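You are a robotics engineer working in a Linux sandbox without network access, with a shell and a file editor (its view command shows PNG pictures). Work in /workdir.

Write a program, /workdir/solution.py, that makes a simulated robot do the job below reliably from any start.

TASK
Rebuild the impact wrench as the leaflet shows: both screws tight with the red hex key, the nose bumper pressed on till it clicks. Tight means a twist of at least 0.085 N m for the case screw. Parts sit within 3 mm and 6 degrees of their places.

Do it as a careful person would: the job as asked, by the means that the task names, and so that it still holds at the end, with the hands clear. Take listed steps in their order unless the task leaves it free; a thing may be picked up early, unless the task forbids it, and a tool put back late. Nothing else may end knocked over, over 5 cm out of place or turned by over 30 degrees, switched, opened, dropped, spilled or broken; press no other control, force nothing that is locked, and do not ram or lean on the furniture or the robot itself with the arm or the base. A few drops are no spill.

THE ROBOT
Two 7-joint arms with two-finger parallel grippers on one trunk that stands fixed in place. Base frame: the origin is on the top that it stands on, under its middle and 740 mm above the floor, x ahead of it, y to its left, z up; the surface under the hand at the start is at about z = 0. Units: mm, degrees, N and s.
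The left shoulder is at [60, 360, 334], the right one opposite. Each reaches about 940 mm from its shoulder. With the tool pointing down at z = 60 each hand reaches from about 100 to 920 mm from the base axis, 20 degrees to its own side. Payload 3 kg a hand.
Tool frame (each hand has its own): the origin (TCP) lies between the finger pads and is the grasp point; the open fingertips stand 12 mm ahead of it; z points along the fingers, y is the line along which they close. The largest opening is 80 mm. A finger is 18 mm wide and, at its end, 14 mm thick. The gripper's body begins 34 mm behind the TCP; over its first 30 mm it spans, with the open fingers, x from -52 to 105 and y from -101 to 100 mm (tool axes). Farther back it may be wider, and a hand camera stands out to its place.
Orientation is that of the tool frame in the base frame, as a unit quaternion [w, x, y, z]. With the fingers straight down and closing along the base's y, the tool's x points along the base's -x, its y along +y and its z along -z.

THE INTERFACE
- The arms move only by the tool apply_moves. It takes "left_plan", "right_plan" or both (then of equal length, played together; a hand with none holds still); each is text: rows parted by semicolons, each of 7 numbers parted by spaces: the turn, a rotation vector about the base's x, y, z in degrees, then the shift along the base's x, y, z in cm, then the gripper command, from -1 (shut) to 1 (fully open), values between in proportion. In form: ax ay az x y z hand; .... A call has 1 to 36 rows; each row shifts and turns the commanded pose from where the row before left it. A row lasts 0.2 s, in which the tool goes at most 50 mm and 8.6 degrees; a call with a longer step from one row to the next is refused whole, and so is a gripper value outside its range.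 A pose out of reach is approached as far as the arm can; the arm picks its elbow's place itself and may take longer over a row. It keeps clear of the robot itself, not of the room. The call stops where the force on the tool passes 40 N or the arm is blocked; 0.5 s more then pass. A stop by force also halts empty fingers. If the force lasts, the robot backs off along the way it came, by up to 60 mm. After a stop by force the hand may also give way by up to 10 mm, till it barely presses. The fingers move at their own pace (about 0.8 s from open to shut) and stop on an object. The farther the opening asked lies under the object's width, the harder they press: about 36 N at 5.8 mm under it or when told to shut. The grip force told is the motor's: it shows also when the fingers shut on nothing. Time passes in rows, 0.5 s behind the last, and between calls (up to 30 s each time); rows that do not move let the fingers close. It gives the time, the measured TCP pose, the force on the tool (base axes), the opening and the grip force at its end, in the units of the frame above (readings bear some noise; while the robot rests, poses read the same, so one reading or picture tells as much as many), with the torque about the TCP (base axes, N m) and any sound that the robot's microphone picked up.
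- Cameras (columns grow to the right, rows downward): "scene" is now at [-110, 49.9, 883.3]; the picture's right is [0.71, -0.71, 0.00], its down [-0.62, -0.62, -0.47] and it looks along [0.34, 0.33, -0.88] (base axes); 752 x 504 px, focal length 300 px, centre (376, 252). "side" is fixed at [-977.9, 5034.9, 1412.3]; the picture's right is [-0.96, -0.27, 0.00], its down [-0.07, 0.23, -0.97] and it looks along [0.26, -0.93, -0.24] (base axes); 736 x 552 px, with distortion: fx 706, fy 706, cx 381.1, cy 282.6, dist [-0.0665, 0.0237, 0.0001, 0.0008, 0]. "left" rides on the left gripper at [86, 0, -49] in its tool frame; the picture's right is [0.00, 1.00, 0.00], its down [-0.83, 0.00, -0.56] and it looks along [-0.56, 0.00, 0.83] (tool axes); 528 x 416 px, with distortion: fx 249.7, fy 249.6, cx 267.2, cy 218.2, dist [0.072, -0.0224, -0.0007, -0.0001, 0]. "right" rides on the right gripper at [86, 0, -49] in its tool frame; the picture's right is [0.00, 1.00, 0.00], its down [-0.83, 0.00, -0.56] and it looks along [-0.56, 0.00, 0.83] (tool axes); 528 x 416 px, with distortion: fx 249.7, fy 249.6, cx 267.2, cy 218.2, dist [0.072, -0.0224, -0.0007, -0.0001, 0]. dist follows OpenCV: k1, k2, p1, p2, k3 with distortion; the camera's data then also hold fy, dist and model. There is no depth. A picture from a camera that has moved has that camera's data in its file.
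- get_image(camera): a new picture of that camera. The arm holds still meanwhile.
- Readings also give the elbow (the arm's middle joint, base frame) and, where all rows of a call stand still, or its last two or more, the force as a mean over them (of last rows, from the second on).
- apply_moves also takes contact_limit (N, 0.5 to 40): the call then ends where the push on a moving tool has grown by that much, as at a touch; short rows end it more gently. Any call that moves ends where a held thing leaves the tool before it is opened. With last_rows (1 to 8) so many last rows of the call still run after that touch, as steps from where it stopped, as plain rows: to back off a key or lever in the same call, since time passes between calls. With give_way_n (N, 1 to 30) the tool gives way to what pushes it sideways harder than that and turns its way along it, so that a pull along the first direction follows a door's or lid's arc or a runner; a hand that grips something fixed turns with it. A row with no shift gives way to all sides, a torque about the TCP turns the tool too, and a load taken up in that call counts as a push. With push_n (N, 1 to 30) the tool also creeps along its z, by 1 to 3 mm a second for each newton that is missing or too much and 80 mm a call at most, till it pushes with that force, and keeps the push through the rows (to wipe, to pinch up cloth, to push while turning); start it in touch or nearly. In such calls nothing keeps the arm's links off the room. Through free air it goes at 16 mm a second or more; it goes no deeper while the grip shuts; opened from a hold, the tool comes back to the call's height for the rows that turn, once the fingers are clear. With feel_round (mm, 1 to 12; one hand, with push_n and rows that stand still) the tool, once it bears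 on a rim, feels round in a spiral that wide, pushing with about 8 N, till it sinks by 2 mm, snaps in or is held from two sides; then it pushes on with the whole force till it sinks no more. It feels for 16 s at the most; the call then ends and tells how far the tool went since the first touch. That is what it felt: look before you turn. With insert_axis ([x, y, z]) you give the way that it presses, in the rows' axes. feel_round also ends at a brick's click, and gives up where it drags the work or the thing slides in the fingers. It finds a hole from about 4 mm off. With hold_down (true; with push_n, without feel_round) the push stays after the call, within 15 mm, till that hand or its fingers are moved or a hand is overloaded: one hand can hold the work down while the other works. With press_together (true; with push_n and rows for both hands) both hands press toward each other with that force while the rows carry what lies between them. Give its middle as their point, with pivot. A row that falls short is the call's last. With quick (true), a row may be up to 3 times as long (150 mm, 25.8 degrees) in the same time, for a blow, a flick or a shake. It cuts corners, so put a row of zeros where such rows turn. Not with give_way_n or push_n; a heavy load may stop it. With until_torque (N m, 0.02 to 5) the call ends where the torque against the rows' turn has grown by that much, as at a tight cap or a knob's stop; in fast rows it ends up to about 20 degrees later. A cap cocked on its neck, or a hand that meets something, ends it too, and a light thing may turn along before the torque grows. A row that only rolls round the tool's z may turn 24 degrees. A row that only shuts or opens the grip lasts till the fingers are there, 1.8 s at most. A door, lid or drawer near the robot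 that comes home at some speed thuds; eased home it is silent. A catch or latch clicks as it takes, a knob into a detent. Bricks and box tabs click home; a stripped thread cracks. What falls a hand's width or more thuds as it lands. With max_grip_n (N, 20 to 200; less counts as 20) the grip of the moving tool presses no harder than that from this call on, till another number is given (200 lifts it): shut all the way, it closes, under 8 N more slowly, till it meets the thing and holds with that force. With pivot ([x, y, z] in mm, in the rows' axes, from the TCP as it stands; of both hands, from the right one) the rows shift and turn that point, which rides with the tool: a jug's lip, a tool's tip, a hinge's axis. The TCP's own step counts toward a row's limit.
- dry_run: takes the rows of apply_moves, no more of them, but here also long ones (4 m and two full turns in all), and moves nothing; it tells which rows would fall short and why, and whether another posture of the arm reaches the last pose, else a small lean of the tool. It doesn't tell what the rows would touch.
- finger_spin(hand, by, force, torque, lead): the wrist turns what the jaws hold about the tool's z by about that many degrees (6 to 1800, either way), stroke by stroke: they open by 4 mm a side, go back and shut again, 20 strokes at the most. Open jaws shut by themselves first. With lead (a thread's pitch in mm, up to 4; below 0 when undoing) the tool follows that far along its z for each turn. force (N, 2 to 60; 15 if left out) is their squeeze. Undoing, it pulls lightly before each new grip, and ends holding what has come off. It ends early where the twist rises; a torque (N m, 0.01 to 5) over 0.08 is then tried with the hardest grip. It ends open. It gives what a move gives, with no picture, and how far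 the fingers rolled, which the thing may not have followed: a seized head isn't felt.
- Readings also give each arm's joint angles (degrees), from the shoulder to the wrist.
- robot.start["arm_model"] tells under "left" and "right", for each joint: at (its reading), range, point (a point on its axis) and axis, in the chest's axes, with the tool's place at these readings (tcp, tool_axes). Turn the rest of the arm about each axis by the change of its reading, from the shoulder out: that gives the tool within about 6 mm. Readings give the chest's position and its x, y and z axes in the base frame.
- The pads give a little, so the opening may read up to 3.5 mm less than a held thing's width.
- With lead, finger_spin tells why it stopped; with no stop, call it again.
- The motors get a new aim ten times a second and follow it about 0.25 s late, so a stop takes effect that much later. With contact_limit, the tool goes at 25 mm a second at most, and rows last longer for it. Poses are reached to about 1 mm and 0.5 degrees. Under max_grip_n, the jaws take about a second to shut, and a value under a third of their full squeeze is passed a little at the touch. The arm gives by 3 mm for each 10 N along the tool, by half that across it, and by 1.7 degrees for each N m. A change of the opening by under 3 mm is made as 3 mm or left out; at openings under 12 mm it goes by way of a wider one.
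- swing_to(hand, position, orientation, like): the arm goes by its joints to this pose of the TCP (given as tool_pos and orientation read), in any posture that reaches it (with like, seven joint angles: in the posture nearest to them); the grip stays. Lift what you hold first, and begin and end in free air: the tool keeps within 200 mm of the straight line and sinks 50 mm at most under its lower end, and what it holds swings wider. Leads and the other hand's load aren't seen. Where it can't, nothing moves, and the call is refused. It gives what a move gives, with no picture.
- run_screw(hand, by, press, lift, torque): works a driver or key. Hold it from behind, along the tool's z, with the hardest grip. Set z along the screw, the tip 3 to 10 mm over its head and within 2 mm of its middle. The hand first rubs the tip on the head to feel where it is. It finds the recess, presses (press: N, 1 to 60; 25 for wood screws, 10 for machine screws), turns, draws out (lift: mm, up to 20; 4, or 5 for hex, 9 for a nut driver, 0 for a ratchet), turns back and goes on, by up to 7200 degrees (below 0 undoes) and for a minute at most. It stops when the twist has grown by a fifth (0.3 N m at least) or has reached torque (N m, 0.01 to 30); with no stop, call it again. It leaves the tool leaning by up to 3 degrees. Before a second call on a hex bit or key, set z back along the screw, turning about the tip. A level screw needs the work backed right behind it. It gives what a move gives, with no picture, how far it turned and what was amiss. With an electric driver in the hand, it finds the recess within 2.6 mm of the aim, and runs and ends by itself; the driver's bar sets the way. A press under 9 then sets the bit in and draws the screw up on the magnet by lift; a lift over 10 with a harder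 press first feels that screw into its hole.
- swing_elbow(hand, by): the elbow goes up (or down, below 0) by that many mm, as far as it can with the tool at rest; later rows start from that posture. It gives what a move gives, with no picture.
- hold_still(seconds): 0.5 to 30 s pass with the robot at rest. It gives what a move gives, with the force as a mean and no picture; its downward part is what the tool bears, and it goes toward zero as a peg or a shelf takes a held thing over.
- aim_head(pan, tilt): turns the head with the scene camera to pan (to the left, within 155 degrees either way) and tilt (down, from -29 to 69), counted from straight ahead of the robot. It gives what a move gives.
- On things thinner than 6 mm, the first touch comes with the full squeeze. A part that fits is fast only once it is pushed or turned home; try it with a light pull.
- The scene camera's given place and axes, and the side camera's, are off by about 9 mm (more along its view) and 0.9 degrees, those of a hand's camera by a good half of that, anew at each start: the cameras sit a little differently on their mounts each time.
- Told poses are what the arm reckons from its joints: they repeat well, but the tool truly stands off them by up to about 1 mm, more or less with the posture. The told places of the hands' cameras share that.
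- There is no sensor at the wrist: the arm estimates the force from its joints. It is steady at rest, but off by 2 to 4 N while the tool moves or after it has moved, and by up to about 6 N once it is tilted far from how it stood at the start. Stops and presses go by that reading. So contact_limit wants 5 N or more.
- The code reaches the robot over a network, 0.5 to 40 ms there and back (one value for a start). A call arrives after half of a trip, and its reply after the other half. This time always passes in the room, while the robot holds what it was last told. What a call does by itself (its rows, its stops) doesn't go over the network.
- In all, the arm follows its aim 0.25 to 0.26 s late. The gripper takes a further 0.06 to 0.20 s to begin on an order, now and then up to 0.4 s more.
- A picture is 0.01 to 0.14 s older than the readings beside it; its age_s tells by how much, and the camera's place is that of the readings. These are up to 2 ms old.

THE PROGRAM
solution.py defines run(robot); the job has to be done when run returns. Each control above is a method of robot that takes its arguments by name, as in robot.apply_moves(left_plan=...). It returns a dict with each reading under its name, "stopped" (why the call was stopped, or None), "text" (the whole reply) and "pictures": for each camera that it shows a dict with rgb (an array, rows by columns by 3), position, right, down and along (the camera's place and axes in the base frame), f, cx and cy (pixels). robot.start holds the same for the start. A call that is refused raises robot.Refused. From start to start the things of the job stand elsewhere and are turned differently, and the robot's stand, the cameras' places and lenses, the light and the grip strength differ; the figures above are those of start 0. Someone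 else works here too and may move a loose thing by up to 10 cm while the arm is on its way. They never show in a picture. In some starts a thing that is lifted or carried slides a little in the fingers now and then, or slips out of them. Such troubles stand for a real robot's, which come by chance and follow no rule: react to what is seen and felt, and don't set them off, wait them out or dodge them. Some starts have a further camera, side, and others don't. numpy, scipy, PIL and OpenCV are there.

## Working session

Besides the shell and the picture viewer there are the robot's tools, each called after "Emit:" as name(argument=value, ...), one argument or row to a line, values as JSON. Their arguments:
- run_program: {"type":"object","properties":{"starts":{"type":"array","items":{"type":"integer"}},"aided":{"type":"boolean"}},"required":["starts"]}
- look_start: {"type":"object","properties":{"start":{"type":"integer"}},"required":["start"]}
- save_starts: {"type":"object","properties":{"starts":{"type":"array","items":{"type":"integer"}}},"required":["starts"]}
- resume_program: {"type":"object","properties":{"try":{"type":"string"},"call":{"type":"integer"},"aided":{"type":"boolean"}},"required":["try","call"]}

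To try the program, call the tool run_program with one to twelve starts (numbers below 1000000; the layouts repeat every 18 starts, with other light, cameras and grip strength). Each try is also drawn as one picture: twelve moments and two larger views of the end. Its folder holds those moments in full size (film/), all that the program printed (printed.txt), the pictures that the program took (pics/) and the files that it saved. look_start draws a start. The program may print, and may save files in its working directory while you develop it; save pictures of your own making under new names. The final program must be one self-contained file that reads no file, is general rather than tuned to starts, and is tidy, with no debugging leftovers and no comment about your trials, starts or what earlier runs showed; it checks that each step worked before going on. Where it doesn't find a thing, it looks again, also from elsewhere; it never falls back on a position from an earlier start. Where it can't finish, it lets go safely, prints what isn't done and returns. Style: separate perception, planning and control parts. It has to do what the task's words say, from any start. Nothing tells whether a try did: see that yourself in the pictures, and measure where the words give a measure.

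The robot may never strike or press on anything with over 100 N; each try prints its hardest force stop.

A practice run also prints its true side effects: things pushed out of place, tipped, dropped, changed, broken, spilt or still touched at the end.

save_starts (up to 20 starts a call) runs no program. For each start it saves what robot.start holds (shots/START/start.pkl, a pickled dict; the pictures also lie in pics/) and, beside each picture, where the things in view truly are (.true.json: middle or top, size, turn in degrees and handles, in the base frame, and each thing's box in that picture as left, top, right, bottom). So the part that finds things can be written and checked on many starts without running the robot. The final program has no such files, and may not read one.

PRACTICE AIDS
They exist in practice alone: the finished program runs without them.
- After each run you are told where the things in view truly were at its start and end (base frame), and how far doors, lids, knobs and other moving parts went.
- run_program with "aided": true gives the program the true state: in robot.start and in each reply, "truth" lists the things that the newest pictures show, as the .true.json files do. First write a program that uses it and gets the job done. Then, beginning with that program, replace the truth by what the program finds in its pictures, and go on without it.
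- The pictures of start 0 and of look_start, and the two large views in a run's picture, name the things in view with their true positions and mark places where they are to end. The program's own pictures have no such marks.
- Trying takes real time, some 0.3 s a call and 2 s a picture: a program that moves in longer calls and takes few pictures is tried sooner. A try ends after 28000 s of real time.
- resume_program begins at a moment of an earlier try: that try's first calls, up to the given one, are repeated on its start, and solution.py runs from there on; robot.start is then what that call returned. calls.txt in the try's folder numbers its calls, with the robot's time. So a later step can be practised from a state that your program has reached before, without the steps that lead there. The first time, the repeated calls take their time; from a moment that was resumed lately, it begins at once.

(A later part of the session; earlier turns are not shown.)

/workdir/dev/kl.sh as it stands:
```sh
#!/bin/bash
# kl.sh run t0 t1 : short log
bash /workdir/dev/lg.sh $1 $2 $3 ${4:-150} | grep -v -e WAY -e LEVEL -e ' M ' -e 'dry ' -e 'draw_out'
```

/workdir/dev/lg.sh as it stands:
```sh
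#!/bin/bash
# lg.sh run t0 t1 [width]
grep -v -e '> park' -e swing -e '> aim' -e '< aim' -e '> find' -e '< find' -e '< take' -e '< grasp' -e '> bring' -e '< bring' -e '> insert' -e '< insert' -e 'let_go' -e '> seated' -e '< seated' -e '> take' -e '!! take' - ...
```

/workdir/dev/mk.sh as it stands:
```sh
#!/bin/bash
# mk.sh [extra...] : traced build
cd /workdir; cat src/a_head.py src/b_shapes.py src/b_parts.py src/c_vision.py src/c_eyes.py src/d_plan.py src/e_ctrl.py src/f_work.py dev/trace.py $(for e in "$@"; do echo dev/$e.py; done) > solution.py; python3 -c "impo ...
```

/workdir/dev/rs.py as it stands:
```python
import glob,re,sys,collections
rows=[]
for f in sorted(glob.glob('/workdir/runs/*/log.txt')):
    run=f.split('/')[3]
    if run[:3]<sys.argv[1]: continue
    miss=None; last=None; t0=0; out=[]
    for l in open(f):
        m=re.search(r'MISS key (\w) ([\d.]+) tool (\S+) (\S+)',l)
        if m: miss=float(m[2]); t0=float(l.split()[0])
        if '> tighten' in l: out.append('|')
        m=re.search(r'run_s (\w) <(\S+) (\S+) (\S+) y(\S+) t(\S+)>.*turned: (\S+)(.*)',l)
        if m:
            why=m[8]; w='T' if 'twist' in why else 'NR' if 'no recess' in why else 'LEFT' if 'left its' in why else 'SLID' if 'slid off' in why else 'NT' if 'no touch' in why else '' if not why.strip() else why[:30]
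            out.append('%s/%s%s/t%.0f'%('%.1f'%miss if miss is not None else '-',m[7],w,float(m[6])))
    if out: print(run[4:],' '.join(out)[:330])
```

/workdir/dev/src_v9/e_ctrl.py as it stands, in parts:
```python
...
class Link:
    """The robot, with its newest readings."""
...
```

```bash
cd /workdir && cat src/b_shapes.py src/c_vision.py
```

```text
# =============================================================================
# Shapes
# =============================================================================

SKIN = 0.3


@dataclass
class Tube:
    """An upright cylinder, solid or bored."""
    radius: float
    low: float
    high: float
    bore: float = 0.0
    at: tuple = (0.0, 0.0)

    def blocks(self, points, rays):
        """Whether each ray, from its point to the eye, runs through this solid."""
        with np.errstate(divide="ignore", invalid="ignore"):
            ends = (np.array([[self.low + SKIN], [self.high - SKIN]]) - points[:, 2]) / rays[:, 2]
        first, last = np.clip(ends.min(0), 0, 1), np.clip(ends.max(0), 0, 1)
        start, run = points[:, :2] - self.at, rays[:, :2]
        closest = np.clip(-(start * run).sum(1) / np.maximum((run * run).sum(1), 1e-9), first, last)
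        near, far_a, far_b = (length(start + run * t[:, None]) for t in (closest, first, last))
        leaves_bore = np.maximum(far_a, far_b) > self.bore + SKIN * (self.bore > 0)
        return (last > first) & (near < self.radius - SKIN) & leaves_bore

    def corners(self):
        ring = circle(self.radius, 0, self.at, count=20)[0]
        return np.r_[ring + (0, 0, self.low), ring + (0, 0, self.high)]

    def column(self, where):
        x, y, top = moved(where, (*self.at, self.high))
        return x, y, 0, 0, 0, self.radius, top


@dataclass
class Prism:
    """An upright convex prism; its outline runs counterclockwise."""
    outline: np.ndarray
    low: float
    high: float

    def blocks(self, points, rays):
        sides = np.roll(self.outline, -1, 0) - self.outline
        normals = np.c_[sides[:, 1], -sides[:, 0], np.zeros(len(sides))] / length(sides)[:, None]
        limits = np.r_[(normals[:, :2] * self.outline).sum(1), self.high, -self.low] - SKIN
        normals = np.r_[normals, [[0, 0, 1], [0, 0, -1]]]
        rate = rays @ normals.T
        rate[np.abs(rate) < 1e-9] = 1e-9
        cross = (limits - points @ normals.T) / rate
        return np.where(rate < 0, cross, 0).max(1) < np.where(rate > 0, cross, 1).min(1)

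    def corners(self):
        return np.concatenate([np.c_[self.outline, np.full(len(self.outline), z)] for z in (self.low, self.high)])

    def column(self, where):
        low, high = self.outline.min(0), self.outline.max(0)
        x, y, top = moved(where, (*(low + high) / 2, self.high))
        return x, y, yaw_of(where), *(high - low) / 2, 0, top


def rectangle(half_x, half_y, at=(0, 0)):
    return np.array([(1, -1), (1, 1), (-1, 1), (-1, -1)]) * (half_x, half_y) + np.array(at, float)


def circle(radius, z, at=(0, 0), arc=(0, 360), count=None):
    """Points and tangents along a level circle."""
    count = count or int(np.clip(np.radians(arc[1] - arc[0]) * radius / 1.2, 6, 90))
    angles = np.radians(arc[0] + (np.arange(count) + 0.5) / count * (arc[1] - arc[0]))
    c, s, o = np.cos(angles), np.sin(angles), np.zeros(count)
    return np.c_[at[0] + radius * c, at[1] + radius * s, o + z], np.c_[-s, c, o]


def line(start, end, count=None):
    """Points and tangents along a straight edge, short of its ends."""
    start, run = np.array(start, float), np.subtract(end, start)
    count = count or int(np.clip(length(run) / 1.3, 2, 40))
    shares = (np.arange(count) + 0.8) / (count + 0.6)
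    return start + shares[:, None] * run, np.tile(run / length(run), (count, 1))


def border(outline, z):
    return [line((*a, z), (*b, z)) for a, b in zip(outline, np.roll(outline, -1, 0))]


def uprights(outline, low, high):
    return [line((*corner, low), (*corner, high)) for corner in outline]


@dataclass(frozen=True)
class Paint:
    """A range of colours: redness, yellowness and lightness, as logarithms against the wood of the bench."""
    low: tuple
    high: tuple

    def likeness(self, colours):
        beyond = np.maximum(np.maximum(self.low - colours, colours - self.high), 0) / (0.04, 0.05, 0.18)
        return np.exp(-(beyond ** 2).sum(-1))


@dataclass
class Patch:
    """Points of a shape that show in a paint, and points round them that do not."""
    paint: Paint
    inside: np.ndarray
    outside: np.ndarray


def rings(*circles, count=8):
    """Points on level circles (radius, z)."""
    return np.concatenate([circle(radius, z, count=count)[0] for radius, z in circles])


def lattice(xs, ys, zs):
    return np.stack(np.meshgrid(xs, ys, zs, indexing="ij"), -1).reshape(-1, 3).astype(float)


class Shape:
    """Solids that hide things, edges and flanks of tubes that show in a picture, and patches of colour.

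    The colours are tried at each of the yaws, and then the edges at each of the turns from the best yaw.
    """

    def __init__(self, solids, edges=(), flanks=(), patches=(), yaws=(0,), turns=(0,)):
        self.solids, self.curves, self.flanks = list(solids), list(edges), list(flanks)
        self.patches, self.yaws, self.turns = patches, yaws, turns
        self.corners = np.concatenate([solid.corners() for solid in self.solids])
        self.reach = length(self.corners[:, :2]).max()
        self.step = np.clip(self.reach / 8, 3, 7)
        self.looks = [self]

    def columns(self, where):
        """Upright columns that cover the shape at this pose."""
        if tilt_of(where) < 10:
            return [solid.column(where) for solid in self.solids]
        corners = moved(where, self.corners)
        middle = corners[:, :2].mean(0)
        return [(*middle, 0, 0, 0, length(corners[:, :2] - middle).max(), corners[:, 2].max())]

    def hides(self, points, eye):
        hidden = np.zeros(len(points), bool)
        for solid in self.solids:
            hidden |= solid.blocks(points, eye - points)
        return hidden

    def edges(self, eye):
        """The points and tangents of the edges that can be seen from the eye."""
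        curves = list(self.curves)
        for tube in self.flanks:
            toward = eye[:2] - tube.at
            spread = np.degrees(np.arccos(min(1.0, tube.radius / max(length(toward), 1e-6))))
            for side in (spread, -spread):
                foot = tube.at + tube.radius * heading(np.degrees(np.arctan2(toward[1], toward[0])) + side)[:2]
                curves.append(line((*foot, tube.low), (*foot, tube.high)))
        points, tangents = (np.concatenate(column) for column in zip(*curves))
        seen = ~self.hides(points, eye)
        return points[seen], tangents[seen]


class Fallen(Shape):
    """A shape that has tipped over toward x and rests on the bench. Its frame is under a point of the upright shape.

    If it can rock about its own axis, it has further looks for that.
    """

    def __init__(self, whole, tilt, roll, point, yaws=range(0, 360, 4), turns=(-4, -2, 0, 2, 4), rocks=()):
        attitude = pose(turn=(0, tilt, 0)) @ standing((0, 0, 0), roll) @ pose(np.negative(point))
        self.whole, self.rest = whole, raised(attitude, -moved(attitude, whole.corners)[:, 2].min())
        laid = partial(moved, self.rest)
        bounds = [(laid(solid.corners()).min(0), laid(solid.corners()).max(0)) for solid in whole.solids]
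        boxes = [Prism(rectangle(*(high - low)[:2] / 2, (low + high)[:2] / 2), low[2], high[2]) for low, high in bounds]
        patches = [Patch(patch.paint, laid(patch.inside), laid(patch.outside)) for patch in whole.patches]
        super().__init__(boxes, whole.curves, [], patches, yaws, turns)
        self.step = np.clip(max(box.high for box in boxes) / 10, 3, 7)
        self.looks += [Fallen(whole, tilt, roll + rock, point) for rock in rocks]

    def hides(self, points, eye):
        return self.whole.hides(moved(inverse(self.rest), points), moved(inverse(self.rest), eye))

    def edges(self, eye):
        points, tangents = self.whole.edges(moved(inverse(self.rest), eye))
        return moved(self.rest, points), tangents @ self.rest[:3, :3].T


# =============================================================================
# Perception
# =============================================================================

MOUNT = pose((86, 0, -49.3), (0, -34.23, 0)) @ pose(turn=(0, 0, 90))
BENCH = np.array([(0, -560), (760, 680)])


def nudged(where, values):
    """A pose shifted by the first three values, and turned about its origin by the other three."""
    matrix = pose(where[:3, 3] + values[:3], values[3:6])
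    matrix[:3, :3] = matrix[:3, :3] @ where[:3, :3]
    return matrix


class Camera:
    """What has been learnt of a hand's camera: how it sits off its mount, and how it shows the bench's wood."""

    def __init__(self):
        self.offset = np.zeros(6)
        self.wood = None


class View:
    """One picture of a hand's camera, with its lens and the pose of the hand."""

    def __init__(self, picture, source, gap):
        self.source, self.gap = source, gap
        axes = np.array([picture["right"], picture["down"], picture["along"]], float).T
        self.told = pose(picture["position"], Rotation.from_matrix(axes).as_rotvec(degrees=True))
        self.tool = self.told @ inverse(MOUNT)
        self.screens = [(fingers_shape(gap), self.tool)]
        self.focal = np.array([picture["f"], picture.get("fy", picture["f"])], float)
        self.centre = np.array([picture["cx"], picture["cy"]], float)
        self.dist = np.array(picture.get("dist", np.zeros(5)), float)
        self.rgb = np.asarray(picture["rgb"], np.float32)
        self.size = np.array(self.rgb.shape[1::-1])
        slopes = [ndimage.gaussian_filter(self.rgb, (0.8, 0.8, 0), order=order) for order in ((0, 1, 0), (1, 0, 0))]
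        self.slopes = np.concatenate(slopes, 2)
        self.painted = {}

    @property
    def camera(self):
        return self.camera_at(self.source.offset)

    def camera_at(self, offset):
        return self.told @ pose(offset[:3], offset[3:6])

    @cached_property
    def colours(self):
        """Each pixel's redness, yellowness and lightness against the wood of the bench."""
        logs = np.log(cv2.GaussianBlur(self.rgb, (0, 0), 0.7) + 4)
        colours = np.dstack([logs[..., 0] - logs[..., 1], logs[..., 1] - logs[..., 2], logs[..., 1]])
        if self.source.wood is None:
            pixels = self.project(lattice(range(150, 500, 10), range(-450, 550, 10), [0]))
            self.source.wood = np.median(sample(colours, pixels[self.inside(pixels)]), 0)
        colours = colours - self.source.wood
        wooden = length(colours[..., :2]) < 0.05
        return colours - (0, 0, np.median(colours[wooden, 2]) if wooden.mean() > 0.03 else 0)

    @cached_property
    def clear(self):
        """One for the pixels that show something other than the fingers."""
        mask = np.ones(self.rgb.shape[:2], np.uint8)
        for shape, where in self.screens:
            for solid in shape.solids:
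                hull = cv2.convexHull(self.project(moved(where, solid.corners())).astype(np.int32))
                cv2.fillConvexPoly(mask, hull, 0)
        return cv2.erode(mask, np.ones((7, 7)), borderValue=0)

    def cells(self, points):
        """The rows and columns at which points show, or the nearest on the picture's border."""
        return tuple(np.moveaxis(np.clip(self.project(points) + 0.5, 0, self.size - 1).astype(int), -1, 0)[::-1])

    def shows(self, points):
        return self.clear[self.cells(points)] > 0

    def likeness(self, paint, points):
        """How like a paint the picture is where points show, and whether they do show."""
        if paint not in self.painted:
            self.painted[paint] = (paint.likeness(self.colours) * self.clear).astype(np.float32)
        cells = self.cells(points)
        return self.painted[paint][cells], self.clear[cells]

    def pixels(self, points):
        """Where points, given in the camera's frame, show in the picture."""
        depth = np.maximum(points[..., 2], 1.0)
        x, y = points[..., 0] / depth, points[..., 1] / depth
        k1, k2, p1, p2, k3 = self.dist
        r2 = np.minimum(x * x + y * y, 2.5)
        swell = 1 + r2 * (k1 + r2 * (k2 + r2 * k3))
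        bent = [x * swell + 2 * p1 * x * y + p2 * (r2 + 2 * x * x), y * swell + p1 * (r2 + 2 * y * y) + 2 * p2 * x * y]
        return np.stack(bent, -1) * self.focal + self.centre

    def project(self, points):
        return self.pixels(moved(inverse(self.camera), points))

    def inside(self, pixels, margin=4):
        return np.all((pixels >= margin) & (pixels < self.size - margin), -1)

    def trusted(self, old, new):
        """A pose as this view has measured it, but at its old distance if the view is too flat to tell that."""
        ray = new[:3, 3] - self.camera[:3, 3]
        level = ray * (1, 1, 0) / length(ray[:2])
        doubt = np.clip((np.degrees(np.arctan2(length(ray[:2]), -ray[2])) - 52) / 12, 0, 1)
        return shifted(new, doubt * ((old - new)[:3, 3] @ level) * level)

    def contrast(self, pixels, normals):
        """How fast the colour changes across edges at these pixels."""
        slopes = sample(self.slopes, pixels)
        return length(slopes[..., :3] * normals[..., :1] + slopes[..., 3:] * normals[..., 1:])


def steady(views):
    """The last of a camera's views, with only the edges that stay put: those of the fingers and of what they hold."""
    view = copy(views[-1])
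    view.slopes = np.median([each.slopes for each in views], 0)
    return view


def sample(image, pixels):
    """The picture's values at pixels that need not be whole."""
    x = np.clip(pixels[..., 0], 0, image.shape[1] - 1.001)
    y = np.clip(pixels[..., 1], 0, image.shape[0] - 1.001)
    i, j = y.astype(int), x.astype(int)
    u, v = (x - j).astype(np.float32), (y - i).astype(np.float32)
    if image.ndim == 3:
        u, v = u[..., None], v[..., None]
    upper, lower = (image[row, j] * (1 - u) + image[row, j + 1] * u for row in (i, i + 1))
    return upper * (1 - v) + lower * v


@dataclass
class Sighting:
    """A shape in a view. place(values) is its pose in the camera's frame; screens may hide it."""
    view: View
    shape: Shape
    place: object
    screens: list = field(default_factory=list)

    def edges(self, values):
        """The visible edge points in the shape's frame, with their pixels and normals."""
        place = self.place(values)
        points, tangents = self.shape.edges(inverse(place)[:3, 3])
        ahead = moved(place, points)
        pixels = self.view.pixels(ahead)
        run = self.view.pixels(moved(place, points + 0.1 * tangents)) - pixels
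        keep = self.view.inside(pixels) & (ahead[:, 2] > 20)
        keep &= length(run) > 0.03 * self.view.focal[0] / np.maximum(ahead[:, 2], 20)
        for screen, where in self.screens:
            into = inverse(where) @ self.view.camera
            keep &= ~screen.hides(moved(into, ahead), into[:3, 3])
        normals = run[keep, ::-1] * (1, -1) / length(run[keep])[:, None]
        return points[keep], pixels[keep], normals


def nearest_edges(view, pixels, normals, reach):
    """For each pixel, how far along its normal the picture has an edge, and a weight for that edge."""
    steps = np.arange(-reach - 1, reach + 1.01, 0.5)
    across = pixels[:, None] + steps[:, None] * normals[:, None]
    aside = normals[:, None, ::-1] * (0.7, -0.7)
    strength = (view.contrast(across + aside, normals[:, None]) + view.contrast(across - aside, normals[:, None])) / 2
    left, middle, right = strength[:, :-2], strength[:, 1:-1], strength[:, 2:]
    merit = np.where((middle >= left) & (middle > right), middle, 0) * np.exp(-(steps[1:-1] / reach) ** 2)
    rows, best = np.arange(len(pixels)), merit.argmax(1)
    a, b, c = left[rows, best], middle[rows, best], right[rows, best]
    offsets = steps[1:-1][best] + 0.25 * (a - c) / np.minimum(a - 2 * b + c, -1e-6)
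    found = merit[rows, best] > 0
    return np.where(found, offsets, 0), found * b * b / (b * b + 25)


@dataclass
class Fit:
    values: np.ndarray
    match: float
    count: int

    @property
    def support(self):
        """How many more of the edge points lie on edges than would by chance."""
        return (self.match - 0.2) * self.count


def fit_edges(sightings, start, sigmas, prior=None, reaches=(3, 2, 1.5, 1.5)):
    """Adjust the values till the shapes' edges lie on the pictures' edges, within sigmas of the prior."""
    values = np.array(start, float)
    prior = values.copy() if prior is None else np.array(prior, float)
    stiffness = np.diag(1 / np.square(np.array(sigmas, float)))
    for reach in reaches:
        rows, offsets, weights = [], [], []
        for sighting in sightings:
            points, pixels, normals = sighting.edges(values)
            beside = [sighting.view.pixels(moved(sighting.place(values + 0.01 * unit), points))
                      for unit in np.eye(len(values))]
            rows.append((((np.array(beside) - pixels) * normals).sum(-1) / 0.01).T)
            offset, weight = nearest_edges(sighting.view, pixels, normals, reach)
            offsets.append(offset)
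            weights.append(weight)
        rows, offsets, weights = np.concatenate(rows), np.concatenate(offsets), np.concatenate(weights)
        step = np.zeros(len(values))
        for _ in range(4):
            trust = weights / (1 + ((offsets - rows @ step) / (0.35 * reach)) ** 2) / 2.0
            normal = rows.T @ (rows * trust[:, None]) + stiffness
            step = np.linalg.solve(normal, rows.T @ (trust * offsets) + stiffness @ (prior - values))
        values += step
    agree = weights * np.exp(-((offsets - rows @ step) / 1.0) ** 2)
    return Fit(values, float(agree.mean()) if len(agree) else 0.0, len(agree))


def best_overlay(sighting, starts, shifts, liking=1.0):
    """Of all the starting values, each with all the shifts, the one that puts the edges on the most contrast."""
    view, best, most = sighting.view, np.array(starts[0], float), 0
    for values in np.array(starts, float):
        points, _, normals = (column[::2] for column in sighting.edges(values))
        place = sighting.place(values)
        axes = np.array([sighting.place(values + unit)[:3, 3] - place[:3, 3] for unit in np.eye(6)[:3]])
        pixels = view.pixels(moved(place, points) + (shifts @ axes)[:, None])
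        contrast = np.minimum(view.contrast(pixels, normals), 12) * view.inside(pixels, 0)
        merits = liking * contrast.sum(1) / (len(points) + 10)
        if merits.max() > most:
            best, most = np.r_[values[:3] + shifts[merits.argmax()], values[3:]], merits.max()
    return best


def paint_share(views, paint, points):
    """How like a paint the pictures are, on the whole, at each set of points. Also how much of each set shows."""
    total = shown = 0
    for view in views:
        likeness, shows = view.likeness(paint, points)
        total, shown = total + likeness, shown + shows
    seen = shown > 0
    return (total / np.maximum(shown, 1)).sum(-1) / np.maximum(seen.sum(-1), 1), seen.mean(-1)


def colour_match(views, shape, spots, yaw):
    """How well the pictures' colours agree with a shape that stands at each of the spots, from 0 to 1."""
    match, turn = 0, standing((0, 0, 0), yaw)
    for patch in shape.patches:
        inside, seen = paint_share(views, patch.paint, spots[:, None] + moved(turn, patch.inside))
        outside, _ = paint_share(views, patch.paint, spots[:, None] + moved(turn, patch.outside))
        match += (inside - outside) * np.minimum(1, 1.5 * seen) / len(shape.patches)
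    return match


def likely_poses(views, shape, level, count, area=BENCH):
    """The upright poses on a level at which the pictures' colours are most like a shape's."""
    spots = lattice(*(np.arange(low, high, shape.step) for low, high in area.T), [level])
    first = shape.patches[0]
    spots = spots[paint_share(views, first.paint, spots[:, None] + first.inside[:1])[0] > 0.25]
    if not len(spots):
        return []
    matches = np.array([colour_match(views, shape, spots, yaw) for yaw in shape.yaws])
    yaws, matches = np.array(shape.yaws)[matches.argmax(0)], matches.max(0)
    poses = []
    while len(poses) < count and matches.max() > 0.2:
        best = matches.argmax()
        poses.append(standing(spots[best], yaws[best]))
        matches[length(spots - spots[best]) < max(15, 0.8 * shape.reach)] = 0
    return poses


def square(half, step):
    """Level shifts that cover a square."""
    ticks = np.arange(-half, half + 0.01, step)
    return lattice(ticks, ticks, [0])


def measure(view, shape, guess, screens, span, turns=(0,), rise=0.01, tilt=0.01, by_colour=False):
    """The pose near a guess at which a shape fits a picture best, and how well its edges match there.

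    It is looked for within span sideways, at each of the turns; rise and tilt tell how far else it may be off.
    """
    shifts, spin, fits = square(span, max(0.8, span / 10)), 5 if len(shape.turns) > 1 else 0.01, []
    liking = 0.3 + np.maximum(0, colour_match([view], shape, guess[:3, 3] + shifts, yaw_of(guess))) if by_colour else 1
    screens = view.screens + screens
    for look in shape.looks:
        sighting = Sighting(view, look, lambda values: inverse(view.camera) @ nudged(guess, values), screens)
        start = best_overlay(sighting, [(0, 0, 0, 0, 0, turn) for turn in turns], shifts, liking)
        fits.append(fit_edges([sighting], start, (span, span, rise, tilt, tilt, spin), np.r_[np.zeros(5), start[5]]))
    fit = max(fits, key=lambda fit: fit.match)
    return nudged(guess, fit.values), fit.match * min(1, fit.count / 25)


def judge(views, shape, guess, screens, span, turns):
    """The pose near a guess at which a shape stands, and how sure that is by edges and colours, from 0 to 1."""
    top = moved(guess, shape.patches[0].inside)
    showing = sorted(views, key=lambda view: length(view.camera[:3, 3] - top[0]) + 500 * (1 - view.shows(top).mean()))
    fits = [measure(view, shape, guess, screens, span, turns, by_colour=True) for view in showing[:2] if shape.curves]
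    where, match = max(fits, key=lambda fit: fit[1], default=(guess, 0.6))
    return where, match * colour_match(views, shape, where[None, :3, 3], yaw_of(where))[0]
```

```bash
cd /workdir && for d in runs/00* runs/01* runs/02[0-7]*; do rm -f $d/*.pkl; done; du -sh runs
cat > dev/unused.py <<'E'
import re,glob,ast
s=''.join(open('/workdir/src/'+n+'.py').read() for n in 'a_head b_shapes b_parts c_vision c_eyes d_plan e_ctrl f_work'.split())
names=set()
for n in ast.walk(ast.parse(s)):
    if isinstance(n,(ast.FunctionDef,ast.ClassDef)): names.add(n.name)
    elif isinstance(n,ast.Name) and isinstance(n.ctx,ast.Store) and not n.id.startswith('_'): names.add(n.id)
    elif isinstance(n,ast.alias): names.add(n.asname or n.name)
    elif isinstance(n,ast.Attribute) and isinstance(n.ctx,ast.Store): names.add(n.attr)
print([n for n in sorted(names) if len(re.findall(r'\b'+n+r'\b',s))<2 and n not in('run',)], s.count('\n'), [l for l in s.split('\n') if len(l)>120])
E
python3 dev/unused.py
cat > dev/x_cut.py <<'E'

class _Cut(BaseException): pass
_c2=Link.call
def _call2(self,name,**k):
    if STATE['t']>1500: raise _Cut()
    return _c2(self,name,**k)
Link.call=_call2
_run=run
def run(robot):
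    try: _run(robot)
    except _Cut: print('cut')
E
bash dev/mk.sh x_cut; sync
```

```text
4.8G	runs
['__post_init__'] 2456 []
```

Emit:
run_program(
  starts=[112,115,118,119],
  aided=true,
)

```text
start 112: the program ran to its end; ended at 1348 s after 671 calls; force stops 0; side effects: none; picture: runs/050_start112/film.png
truly, at the start (base frame, mm): planet gear middle [342.0, -67.0, 5.0], turned -78.0 degrees; planet gear middle [267.0, 423.0, 5.0], turned 43.0 degrees; planet gear middle [375.0, 253.0, 5.0], turned -38.0 degrees; ring gear spindle middle [180.0, 171.0, 34.0], turned 32.0 degrees; spring seat middle [395.0, 355.0, 6.0], turned 111.0 degrees; hammer spring middle [207.0, 336.0, 11.0], turned 138.0 degrees; striking hammer middle [295.0, 260.0, 13.0], turned -59.0 degrees; square drive anvil middle [457.0, 284.0, 25.0], turned 90.0 degrees; thrust washer middle [290.0, -25.0, 14.0], turned -90.0 degrees; hammer case middle [404.0, -173.0, 46.0], turned -146.0 degrees; case screw middle [225.0, -85.0, 40.0], turned -90.0 degrees; nose bumper middle [416.0, -25.0, 6.0], turned -149.0 degrees; leaflet middle [609.0, 131.0, 133.0], turned -89.0 degrees; red hex key middle [225.0, -210.0, 62.0], turned 0.0 degrees
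truly, at the end (base frame, mm): planet gear middle [298.0, 100.0, 75.0], turned -50.0 degrees; ring gear spindle middle [284.0, 99.0, 104.0], turned -73.0 degrees; spring seat middle [284.0, 99.0, 92.0], turned -9.0 degrees; hammer spring middle [283.0, 99.0, 100.0], turned -152.0 degrees; striking hammer middle [284.0, 99.0, 125.0], turned -90.0 degrees; square drive anvil middle [284.0, 99.0, 155.0], turned 90.0 degrees; thrust washer middle [284.0, 99.0, 140.0], turned -30.0 degrees; hammer case middle [285.0, 100.0, 116.0], turned -90.0 degrees; case screw middle [285.0, 141.0, 100.0], turned -68.0 degrees; case screw middle [285.0, 59.0, 100.0], turned 84.0 degrees; nose bumper middle [285.0, 100.0, 154.0], turned -164.0 degrees; red hex key middle [223.0, -210.0, 62.0], turned 1.0 degrees; leaflet middle [609.0, 131.0, 133.0], turned -89.0 degrees

start 115: the program ran to its end; ended at 1441 s after 734 calls; force stops 0; side effects: none; picture: runs/050_start115/film.png
truly, at the start (base frame, mm): planet gear middle [333.0, 85.0, 5.0], turned -131.0 degrees; planet gear middle [296.0, 196.0, 5.0], turned -128.0 degrees; planet gear middle [212.0, 237.0, 5.0], turned -139.0 degrees; ring gear spindle middle [165.0, -89.0, 34.0], turned -102.0 degrees; spring seat middle [120.0, 70.0, 6.0], turned -105.0 degrees; hammer spring middle [533.0, 204.0, 11.0], turned 138.0 degrees; striking hammer middle [89.0, 198.0, 13.0], turned 148.0 degrees; square drive anvil middle [413.0, 236.0, 25.0], turned -128.0 degrees; thrust washer middle [290.0, -125.0, 14.0], turned -90.0 degrees; hammer case middle [428.0, -130.0, 46.0], turned -117.0 degrees; case screw middle [225.0, -235.0, 40.0], turned -90.0 degrees; nose bumper middle [340.0, -304.0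, 6.0], turned -8.0 degrees; red hex key middle [225.0, -310.0, 62.0], turned 0.0 degrees; leaflet middle [644.0, -57.0, 133.0], turned -88.0 degrees
truly, at the end (base frame, mm): ring gear spindle middle [284.0, 1.0, 104.0], turned -73.0 degrees; hammer spring middle [284.0, 2.0, 100.0], turned -118.0 degrees; striking hammer middle [284.0, 1.0, 125.0], turned 88.0 degrees; square drive anvil middle [284.0, 1.0, 155.0], turned -89.0 degrees; hammer case middle [285.0, 0.0, 116.0], turned -91.0 degrees; case screw middle [285.0, 41.0, 100.0], turned -163.0 degrees; case screw middle [285.0, -41.0, 100.0], turned 24.0 degrees; nose bumper middle [285.0, 0.0, 154.0], turned -69.0 degrees; red hex key middle [223.0, -310.0, 62.0], turned 1.0 degrees; leaflet middle [644.0, -57.0, 133.0], turned -88.0 degrees

start 118: the program ran to its end; ended at 1501 s after 800 calls; force stops 0; side effects: wrench key is still touched; picture: runs/050_start118/film.png
truly, at the start (base frame, mm): planet gear middle [143.0, 2.0, 5.0], turned -152.0 degrees; planet gear middle [345.0, -228.0, 5.0], turned 105.0 degrees; planet gear middle [192.0, -134.0, 5.0], turned -89.0 degrees; ring gear spindle middle [113.0, 147.0, 34.0], turned 54.0 degrees; spring seat middle [214.0, -33.0, 6.0], turned -40.0 degrees; hammer spring middle [306.0, 66.0, 11.0], turned -152.0 degrees; striking hammer middle [435.0, -234.0, 13.0], turned -138.0 degrees; square drive anvil middle [302.0, 139.0, 25.0], turned 22.0 degrees; thrust washer middle [290.0, -225.0, 14.0], turned -90.0 degrees; hammer case middle [401.0, 25.0, 46.0], turned -169.0 degrees; nose bumper middle [444.0, -373.0, 6.0], turned 79.0 degrees; leaflet middle [648.0, -82.0, 133.0], turned -81.0 degrees; red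 hex key middle [225.0, -410.0, 62.0], turned 0.0 degrees
truly, at the end (base frame, mm): square drive anvil middle [285.0, -100.0, 155.0], turned 88.0 degrees; hammer case middle [285.0, -100.0, 116.0], turned -91.0 degrees; case screw middle [285.0, -59.0, 100.0], turned -82.0 degrees; case screw middle [285.0, -141.0, 100.0], turned 110.0 degrees; nose bumper middle [444.0, -373.0, 6.0], turned 79.0 degrees; red hex key middle [284.0, -141.0, 204.0], turned 29.0 degrees; leaflet middle [648.0, -82.0, 133.0], turned -81.0 degrees
t291 #215 Gone the striking hammer does not stay where it is meant to be
t547 #430 Gone the red hex key does not stay where it is meant to be
cut

start 119: the program ran to its end; ended at 1440 s after 774 calls; force stops 1, the hardest at 40 N; side effects: none; picture: runs/050_start119/film.png
truly, at the start (base frame, mm): planet gear middle [179.0, 88.0, 5.0], turned -167.0 degrees; planet gear middle [374.0, 429.0, 5.0], turned 151.0 degrees; planet gear middle [419.0, 537.0, 5.0], turned -86.0 degrees; ring gear spindle middle [234.0, 499.0, 34.0], turned 161.0 degrees; spring seat middle [541.0, 425.0, 6.0], turned -71.0 degrees; hammer spring middle [442.0, 413.0, 11.0], turned -170.0 degrees; striking hammer middle [236.0, 314.0, 13.0], turned 144.0 degrees; square drive anvil middle [317.0, 337.0, 25.0], turned 120.0 degrees; thrust washer middle [290.0, 75.0, 14.0], turned -90.0 degrees; hammer case middle [373.0, -26.0, 46.0], turned -123.0 degrees; case screw middle [225.0, 15.0, 40.0], turned -90.0 degrees; case screw middle [225.0, -35.0, 40.0], turned -90.0 degrees; nose bumper middle [137.0, -58.0, 6.0], turned -41.0 degrees; leaflet middle [599.0, 152.0, 133.0], turned -88.0 degrees; red hex key middle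 [225.0, -110.0, 62.0], turned 0.0 degrees
truly, at the end (base frame, mm): planet gear middle [298.0, 200.0, 75.0], turned -156.0 degrees; planet gear middle [278.0, 211.0, 75.0], turned 81.0 degrees; planet gear middle [278.0, 188.0, 75.0], turned -98.0 degrees; ring gear spindle middle [284.0, 198.0, 104.0], turned 63.0 degrees; hammer spring middle [284.0, 199.0, 100.0], turned -109.0 degrees; striking hammer middle [284.0, 198.0, 125.0], turned 91.0 degrees; square drive anvil middle [284.0, 199.0, 155.0], turned 90.0 degrees; thrust washer middle [284.0, 199.0, 140.0], turned -64.0 degrees; hammer case middle [284.0, 199.0, 116.0], turned -90.0 degrees; case screw middle [285.0, 241.0, 100.0], turned 172.0 degrees; case screw middle [285.0, 159.0, 100.0], turned 80.0 degrees; nose bumper middle [284.0, 199.0, 154.0], turned 49.0 degrees; red hex key middle [226.0, -111.0, 62.0], turned -1.0 degrees; leaflet middle [599.0, 152.0, 133.0], turned -88.0 degrees
t161 #91 Gone the planet gear does not stay where it is meant to be
t195 #110 Trouble the left arm has no free way
t195 #110 Trouble the left arm has no free way
t215 #125 Trouble the left arm has no free way
t462 #310 Gone the square drive anvil does not stay where it is meant to be
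t633 #445 Gone the case screw does not stay where it is meant to be
```

```bash
cd /workdir && sync; python3 dev/rs.py 050 | cut -c1-260; bash dev/kl.sh 050_start118 500 760 130 | cut -c1-150 | head -120
```

```text
start112 | 0.9/624.0/t0 0.8/714.0/t1 0.9/5.0T/t1 2.3/0.0NR/t1 1.2/36.0T/t1 | 5.1/696.0/t1 3.6/0.0NR/t0 3.1/684.0/t2 4.0/0.0NR/t1 2.5/501.0/t2 5.2/329.0T/t2 4.0/0.0T/t2
start115 | 1.4/0.0NR/t1 0.5/0.0NR/t0 0.5/271.0/t1 2.5/644.0/t1 1.9/241.0/t1 0.6/171.0/t2 3.2/0.0NR/t3 0.2/67.0T/t3 1.2/5.0T/t3 | 1.0/486.0/t3 1.1/659.0/t4 1.6/516.0T/t5 1.1/35.0T/t7
start118 | | 0.1/0.0NR/t2 0.5/278.0 | stopped: the work gives way/t1 1.4/536.0/t2 0.9/353.0/t3 0.8/384.0/t3 1.5/82.0T/t3 0.9/334.0/t5 1.3/5.0T/t4 0.4/51.0T/t4 | 2.0/61.0NR/t0 2.3/464.0/t6 0.4/395.0/t10 1.7/393.0/t1 1.8/95.0T/t1
start119 | 1.0/181.0/t1 1.6/0.0NR/t1 1.7/746.0/t1 2.0/536.0/t1 3.2/21.0T/t1 1.7/35.0T/t1 | 1.6/401.0/t1 1.3/230.0/t1 1.6/774.0/t2 0.6/5.0T/t1 2.1/19.0T/t2
500 #398 l <229.5 -329.2 81.8 y-119.7 t19.9> F [1.8 -0.5 1 ] gap 8.4 
502 #399 l <230.1 -328.8 129.3 y-119.7 t19.9> F [0 1.4 -1.9] gap 8.4 
503 #401 l <230.4 -327.9 197.8 y-119.7 t19.9> F [3.4 -0.2 -0.5] gap 8.4 
508 #403 l <286.1 -146.2 280.4 y90.2 t20> F [2.4 -1.1 -1 ] gap 8.4 
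511 grip m0.75 [-0.1 -0.3 0.1 0.6 -0.5 0 ] err[0.3 0.5 0.7] yaw0 tilt1
513 #408 l <285.1 -147.5 212.4 y90.1 t19.5> F [0.7 0.5 0.7] gap 8.4 
513 grip m0.70 [0 -0.4 0.1 0.5 0.3 0 ] err[0.6 -0.8 0.9] yaw0 tilt1
514 #410 l <285.3 -147.7 210.2 y90 t20.1> F [1.3 2.1 -0.3] gap 8.4 
514 MISS screw l 0.56 tool -0.51 0.14 grip -0.72 0.57 tilt 0
521 #411 l <285.4 -147.6 150.4 y89.9 t20.1> F [1.8 -0.4 -1.2] gap 8.4 {cl: 6} 
522 #412 l <285.4 -147.6 150.4 y89.9 t20.1> F [1.8 -0.4 -1.1] gap 18.3 
523 #413 l <285.8 -148.4 165.7 y90 t20> F [0.9 0 -0.8] gap 18.3 
524 #415 l <285.7 -148.3 217.5 y90 t20> F [1 0.4 -1.7] gap 18.3 
524 > tighten seat<41 0 71 y0 t0>
524 > make_room key<228 -408.5 4 y-0.4 t0> seat<285.8 -58.8 141 y89.9 t0> []
524 > grasp key<228 -408.5 4 y-0.4 t0> Reach(right <234.6 -408.6 116.8 y-0.4 t45> hover72 c102 q[-7 -8 -1 156 -6 77 -4.])
539 #422 r <285.5 -408.8 167.6 y-0.3 t45> F [0.7 0.1 1.5] gap 31.5 
541 #424 r <266.3 -410.1 150 y-0.3 t45> F [-0.4 -0.9 1.3] gap 31.5 
543 #427 r <232.2 -410 117.1 y0.1 t45> F [-1.1 0.3 2.8] gap 31.5 {cl: 8} 
544 #428 r <232.3 -410 117.1 y0.1 t45> F [-1 0.4 3 ] gap 15 
546 #429 r <231.8 -410.1 153.7 y0.3 t44.9> F [-0.8 -0.6 1.3] gap 0 : the held thing left the tool
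547 #430 r <231.7 -410.1 153.6 y0.3 t44.9> F [-0.6 -0.2 0.8] gap 23.1 
547 !! grasp Gone('the red hex key does not stay where it is meant to be')
547 !! make_room Gone('the red hex key does not stay where it is meant to be')
547 !! tighten Gone('the red hex key does not stay where it is meant to be')
547 > search <231.7 -410.1 153.6 y0.3 t44.9>
564 #438 l <269 -388.1 251.1 y30.2 t34.4> F [1.6 -1.5 0.5] gap 79.8 
564 STOCK + key<225.4 -412.1 4 y0.3 t0> err[-0.6 -1.1 -0.8] yaw0 tilt1
564 > tighten seat<41 0 71 y0 t0>
564 > make_room key<225.4 -412.1 4 y0.3 t0> seat<285.8 -58.8 141 y89.9 t0> []
564 > grasp key<225.4 -412.1 4 y0.3 t0> Reach(right <232 -412.1 116.8 y0.3 t45> hover72 c102 q[-3 -8 -5 156 -7 77 -4.])
582 #447 r <282.6 -411.6 167.7 y0.4 t44.9> F [0.4 -0.8 0.9] gap 30.9 
583 #449 r <267.3 -412.1 149.7 y0.2 t45> F [0.8 -1.6 3.7] gap 30.9 
586 #452 r <233.2 -412.2 116.7 y-0.1 t45> F [-0.2 -1.7 1.4] gap 30.9 {cl: 8} 
587 #453 r <234.2 -412.3 116.9 y-0.2 t45> F [0 -1.9 0.4] gap 15 
589 #454 r <233.4 -412 163.9 y-0.3 t45> F [0 -0.9 1.9] gap 15 
590 #456 r <233.3 -412 233 y-0.1 t45.1> F [0.9 -1.2 1.4] gap 15 
590 > set_down right seat<285.8 -58.8 141 y89.9 t0>
590 > put right seat<224.7 -286 4 y29.7 t0>
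593 #458 r <231.5 -282.4 213.6 y29.7 t45.1> F [-0.8 0.6 1.2] gap 15 
594 grip m0.76 [1.3 -0.4 -0.4 0 0.5 0.3] err[-0.5 -0.7 -0.4] yaw0 tilt1
596 #462 r <231.7 -280 163.2 y30.2 t44.7> F [1.6 -0.5 -0.1] gap 15 
596 grip m0.75 [1.3 -0.4 -0.5 0 0.5 0.4] err[-0.3 -0.6 -0.8] yaw0 tilt0
597 #464 r <232.6 -280 161.4 y30.6 t44.6> F [0.5 0.3 1.5] gap 15 
602 #465 r <232.4 -280.3 117.1 y30.5 t44.5> F [0.9 -0.4 1.9] gap 15 {cl: 6} T
604 #466 r <232.4 -280.3 117 y30.5 t44.5> F [0.8 -0.5 1.7] gap 23.1 
605 #467 r <232.2 -280.2 132.2 y30.5 t44.5> F [1.6 -1.9 1.9] gap 23.1 
606 #469 r <231.7 -280.2 155.6 y30.5 t44.5> F [0.1 -2.5 0.7] gap 23.1 
606 > grasp key<224.6 -284.8 4 y30.7 t0> Reach(left <224.6 -284.8 114 y-149.3 t0> hover72 c41 q[74 29 2 100 -1 51 -73.])
623 #477 l <224.3 -284.8 186 y-149.5 t0.2> F [2.3 0.7 -1.1] gap 31.5 
624 #479 l <225.9 -284.4 161.3 y-149.5 t0.2> F [0 2.5 1.5] gap 31.5 
627 #482 l <226.2 -283.9 113.3 y-149.4 t0.3> F [1.4 1.9 1 ] gap 31.5 {cl: 8} 
628 #483 l <226.3 -283.9 113.4 y-149.4 t0.3> F [1.5 2 1.3] gap 15 
630 #484 l <226.2 -283.7 160.5 y-149.5 t0.2> F [0.1 0.8 -0.4] gap 15 
631 #486 l <226.5 -283.7 229.2 y-149.4 t0.3> F [-0.2 -0.9 -1.6] gap 15 
635 #488 l <284.9 -59.4 310.7 y120.2 t0.3> F [1.9 1.4 1.5] gap 15 
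636 grip m0.71 [-0.1 0.2 0.3 0.1 -1 0.1] err[0.1 -0.4 -0.5] yaw0 tilt0
638 #492 l <285.9 -59 256.7 y119.7 t1.1> F [1 -1.2 -0.3] gap 15 
638 grip m0.64 [0 0.2 0.2 0.1 -0.9 0.1] err[0.9 -0.2 0 ] yaw0 tilt1
639 #494 l <285.8 -58.9 254.4 y119.7 t1.1> F [1.6 -0.4 -1.4] gap 15 
639 MISS key l 0.13 tool 0.00 -0.13 grip -0.68 0.70 tilt 1
702 #495 run_s l <284.9 -51.6 245.8 y-69.8 t1.7> F [0.8 -1 -0.5] gap 15  turned: 0 | stopped: the bit has found no recess
703 #496 l <284.9 -51.6 255.9 y-69.8 t1.7> F [1 0.6 -0.8] gap 15 
703 #497 l <284.6 -51.4 258.1 y-69.8 t1.7> F [0.4 0.2 0.5] gap 15 
704 #499 l <284.5 -51.2 283.5 y-69.8 t1.7> F [-0.3 -1.8 -1.8] gap 15 
705 #502 l <284.5 -51.1 308.3 y-69.8 t1.7> F [2.5 -1.1 -2.7] gap 15 
706 #505 l <284.6 -51.3 333 y-69.8 t1.7> F [1.2 -0.9 -1.1] gap 15 
706 REGRIP m0.64 [0 0.3 0.4 0.3 -0.3 -0.1] err[0.2 -0.2 -0.6] yaw0 tilt2
712 #508 l <285.4 -59.7 311.5 y150.2 t0.8> F [1.5 -0.1 -0.5] gap 15 
713 grip m0.74 [-0.1 0 0.1 -0.1 0.1 0 ] err[0.7 -0.4 -0.5] yaw0 tilt1
715 #512 l <286.8 -59.1 257 y149.8 t0.3> F [1.3 -0.5 -1.4] gap 15 
715 grip m0.62 [0 0 0.1 -0.1 0.3 -0.1] err[0.9 -0.2 -0.9] yaw0 tilt1
716 #514 l <286.6 -59 254.9 y149.8 t0.3> F [1.4 -0.7 -0.4] gap 15 
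716 MISS key l 0.53 tool 0.52 -0.10 grip -0.87 0.30 tilt 1
```

```bash
cd /workdir && grep -h -e '> put ' runs/0[345]*/log.txt | grep -e ' 4.0 y' | head -40 | cut -c1-100; bash dev/kl.sh 050_start118 1225 1400 130 | cut -c1-150 | head -90
```

```text
1021.5    > put left seat<223.7 -210.5 4.0 y0.2 t0.0>
 586.4          > put right seat<226.2 -285.5 4.0 y30.0 t0.0>
1264.2    > put left seat<223.8 -284.7 4.0 y30.1 t0.0>
1297.2    > put left seat<226.2 -410.5 4.0 y-0.4 t0.0>
 636.9  > put left seat<224.9 -34.9 4.0 y-0.0 t0.0>
 778.9  > put right seat<226.4 -35.1 4.0 y-150.3 t0.0>
1029.6  > put left seat<224.8 -85.0 4.0 y-0.0 t0.0>
1112.0  > put left seat<223.5 -87.4 4.0 y-0.1 t0.0>
1595.2    > put left seat<223.3 -160.6 4.0 y0.1 t0.0>
 522.2  > put left seat<225.4 -284.7 4.0 y-0.0 t0.0>
 895.0  > put left seat<224.4 -335.3 4.0 y-0.0 t0.0>
1136.8          > put right seat<223.3 -284.0 4.0 y30.1 t0.0>
1304.2    > put left seat<221.2 -286.7 4.0 y30.5 t0.0>
1342.3    > put left seat<223.4 -409.0 4.0 y-0.3 t0.0>
 907.1    > put left seat<221.3 -311.9 4.0 y-0.2 t0.0>
 941.9  > put left seat<226.5 -310.1 4.0 y-0.2 t0.0>
 978.4    > put left seat<222.3 -210.5 4.0 y0.2 t0.0>
1054.3    > put left seat<224.4 -310.6 4.0 y-0.2 t0.0>
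1013.6    > put left seat<223.1 -160.0 4.0 y0.1 t0.0>
 471.6          > put right seat<223.2 -283.9 4.0 y30.1 t0.0>
 964.2    > put left seat<221.3 -287.1 4.0 y30.4 t0.0>
1362.6    > put left seat<222.1 -282.3 4.0 y30.6 t0.0>
1397.1    > put left seat<223.4 -408.9 4.0 y-0.3 t0.0>
1444.1    > put left seat<225.2 -310.3 4.0 y-0.3 t0.0>
 512.2          > put right seat<225.9 -285.7 4.0 y29.7 t0.0>
 991.2    > put left seat<223.1 -286.3 4.0 y30.3 t0.0>
1366.3    > put left seat<222.5 -286.5 4.0 y30.0 t0.0>
1399.2    > put left seat<225.3 -410.7 4.0 y-0.4 t0.0>
1837.7    > put left seat<225.9 -309.7 4.0 y-0.0 t0.0>
1899.4    > put left seat<224.3 -309.4 4.0 y-0.0 t0.0>
1136.7    > put left seat<224.4 -210.4 4.0 y0.1 t0.0>
1690.1    > put right seat<221.4 -183.5 4.0 y30.3 t0.0>
1735.7    > put left seat<222.0 -308.5 4.0 y-0.0 t0.0>
 585.1          > put right seat<223.5 -284.0 4.0 y30.1 t0.0>
1565.8    > put left seat<227.2 -284.0 4.0 y29.8 t0.0>
2423.3    > put left seat<221.6 -285.6 4.0 y29.5 t0.0>
2457.7    > put left seat<223.6 -409.0 4.0 y-0.2 t0.0>
1202.2    > put left seat<223.8 -260.2 4.0 y0.1 t0.0>
 511.3          > put right seat<225.5 -285.3 4.0 y30.1 t0.0>
1477.5    > put left seat<226.0 -284.1 4.0 y30.2 t0.0>
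1229 #688 l <285.4 -140.8 308.7 y-119.9 t4.8> F [2.4 -1.7 -1.1] gap 15 
1230 grip m0.72 [0 -0.1 -0.2 -0.1 -0.1 0.3] err[0.4 0 -0.8] yaw0 tilt1
1232 #692 l <284.9 -141.2 253.3 y-120.2 t4.6> F [0.9 0 0.3] gap 15 
1232 grip m0.61 [0.5 0 -0.2 0 0.4 -0.1] err[0.6 1.1 -0.1] yaw0 tilt1
1233 #694 l <284.3 -142.1 250.8 y-120.2 t4.5> F [0.6 1.5 -0.4] gap 15 
1233 MISS key l 2.33 tool -2.30 -0.35 grip -2.59 -0.35 tilt 1
1285 #695 run_s l <291.9 -137.8 247.2 y79.9 t6.3> F [0.8 -1.8 -1.6] gap 15  turned: 464
1286 #696 l <292.6 -138.7 257.2 y79.9 t6.3> F [0.2 0.6 -0.4] gap 15 
1287 #697 l <292.6 -138.8 257.1 y79.9 t6.3> F [0.3 0.9 -0.4] gap 15 
1288 #699 l <293 -138.4 282 y79.9 t6.3> F [2.3 -1.4 -0.9] gap 15 
1289 #702 l <293.4 -138.5 307.5 y79.9 t6.3> F [0.8 -0.2 -2.5] gap 15 
1290 #705 l <293.7 -138.4 332.7 y79.9 t6.3> F [0.6 0.5 -0.7] gap 15 
1290 REGRIP m0.70 [0.4 0 -0.5 0.3 0.8 -0.2] err[0.3 -0.4 -0.4] yaw0 tilt4
1293 #708 l <284 -140.5 308.1 y119.8 t5.4> F [2.1 -0.1 0.6] gap 15 
1295 grip m0.80 [0.1 0 -0.1 0 0 -0.3] err[0.7 0 -0.2] yaw0 tilt1
1297 #712 l <285.2 -140.4 253 y119.7 t5.3> F [1.7 -0.9 -0.7] gap 15 
1297 grip m0.68 [0.1 0 0 0 0.1 -0.2] err[0.6 -0.5 -0.8] yaw0 tilt1
1298 #714 l <285.2 -140.2 252 y120.2 t5.3> F [1.4 -1.2 0.2] gap 15 
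1298 MISS key l 0.36 tool -0.34 0.11 grip -0.73 0.32 tilt 1
1345 #715 run_s l <291.7 -139.7 246.1 y134.6 t10> F [1.4 0.7 -1.5] gap 15  turned: 395
1346 #716 l <293.8 -140.6 256.2 y134.6 t10> F [1.6 1.3 -1.4] gap 15 
1347 #717 l <293.7 -140.6 256 y134.6 t10.2> F [1.6 1.1 -1.5] gap 15 
1348 #719 l <293.8 -140.6 281.6 y134.6 t10.2> F [-0.1 0.2 -1.3] gap 15 
1349 #722 l <293.5 -140.5 306.9 y134.6 t10> F [1.3 -1.9 -0.6] gap 15 
1350 #725 l <293.5 -140.1 331.8 y134.6 t10.2> F [0 0.7 -1.6] gap 15 
1350 REGRIP m0.75 [0.3 0 -0.2 -0.3 0.9 0 ] err[0.8 0.2 -0.1] yaw1 tilt4
1350 > put left seat<226.3 -283.9 4 y30.4 t0>
1354 #728 l <226.4 -286 206.6 y-149.4 t6.1> F [3.1 0 0.5] gap 15 
1356 grip m0.67 [0.2 0 -0.2 0 -0.1 0.3] err[0.8 0.4 0.3] yaw0 tilt1
1358 #733 l <225.3 -285 156.4 y-149.6 t6.4> F [-1.2 -1.9 -0.6] gap 15 
1358 grip m0.73 [0.2 0 -0.1 0 0.1 0 ] err[0.4 0.8 -0.4] yaw1 tilt1
1359 #735 l <225.5 -284.9 155.1 y-149.6 t6.4> F [-1.2 -1.8 -1.1] gap 15 
1365 #736 l <224.9 -284.6 109.4 y-149.7 t6.2> F [0.7 0 2 ] gap 15 {cl: 6} T
1366 #737 l <224.9 -284.6 109.3 y-149.6 t6.2> F [0.6 0 1.6] gap 23.1 
1367 #738 l <224.8 -283.6 124 y-149.6 t6.2> F [1 -1.3 -2.5] gap 23.1 
1368 #740 l <224.9 -283.2 155.2 y-149.6 t6.2> F [0.1 1.3 -1 ] gap 23.1 
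1368 > grasp key<227.1 -283.2 4 y30.4 t0> Reach(left <227.1 -283.2 114 y-149.6 t0> hover72 c13 q[73 29 3 100 -2 51 -73.])
1370 #743 l <227.4 -282.9 185.8 y-149.6 t0.1> F [2.7 -1.4 -1.9] gap 30.9 
1371 #745 l <226.7 -283.8 161.5 y-149.6 t0.1> F [1.4 0.2 -1 ] gap 30.9 
1374 #748 l <226.4 -284.3 114 y-149.6 t0.1> F [1.7 -0.8 -0.5] gap 30.9 {cl: 8} 
1375 #749 l <226.4 -284.3 114 y-149.6 t0.1> F [1.5 -0.9 -0.3] gap 15 
1376 #750 l <226.5 -284.3 161.7 y-149.6 t0.1> F [2.2 -0.3 -2.3] gap 15 
1378 #752 l <226.4 -284.1 230.1 y-149.6 t0.2> F [3.4 -1.3 -2.7] gap 15 
1380 #754 l <285.3 -139.6 311.7 y179.9 t0.1> F [2.6 -0.2 -0.2] gap 15 
1382 grip m0.74 [0.3 0 0.2 0.1 -0.9 -0.2] err[0.4 0.5 -0.3] yaw0 tilt0
1384 #758 l <284.3 -140.7 257.5 y178.9 t0.9> F [0.6 0 -0.2] gap 15 
1384 grip m0.73 [0.3 0 0.3 0.1 -1.1 -0.2] err[0.9 0.1 0.2] yaw0 tilt1
1385 #760 l <283.8 -140.9 255.2 y178.9 t0.9> F [0.1 -0.9 -0.5] gap 15 
1385 MISS key l 1.69 tool -1.69 0.01 grip -0.92 0.17 tilt 1
```

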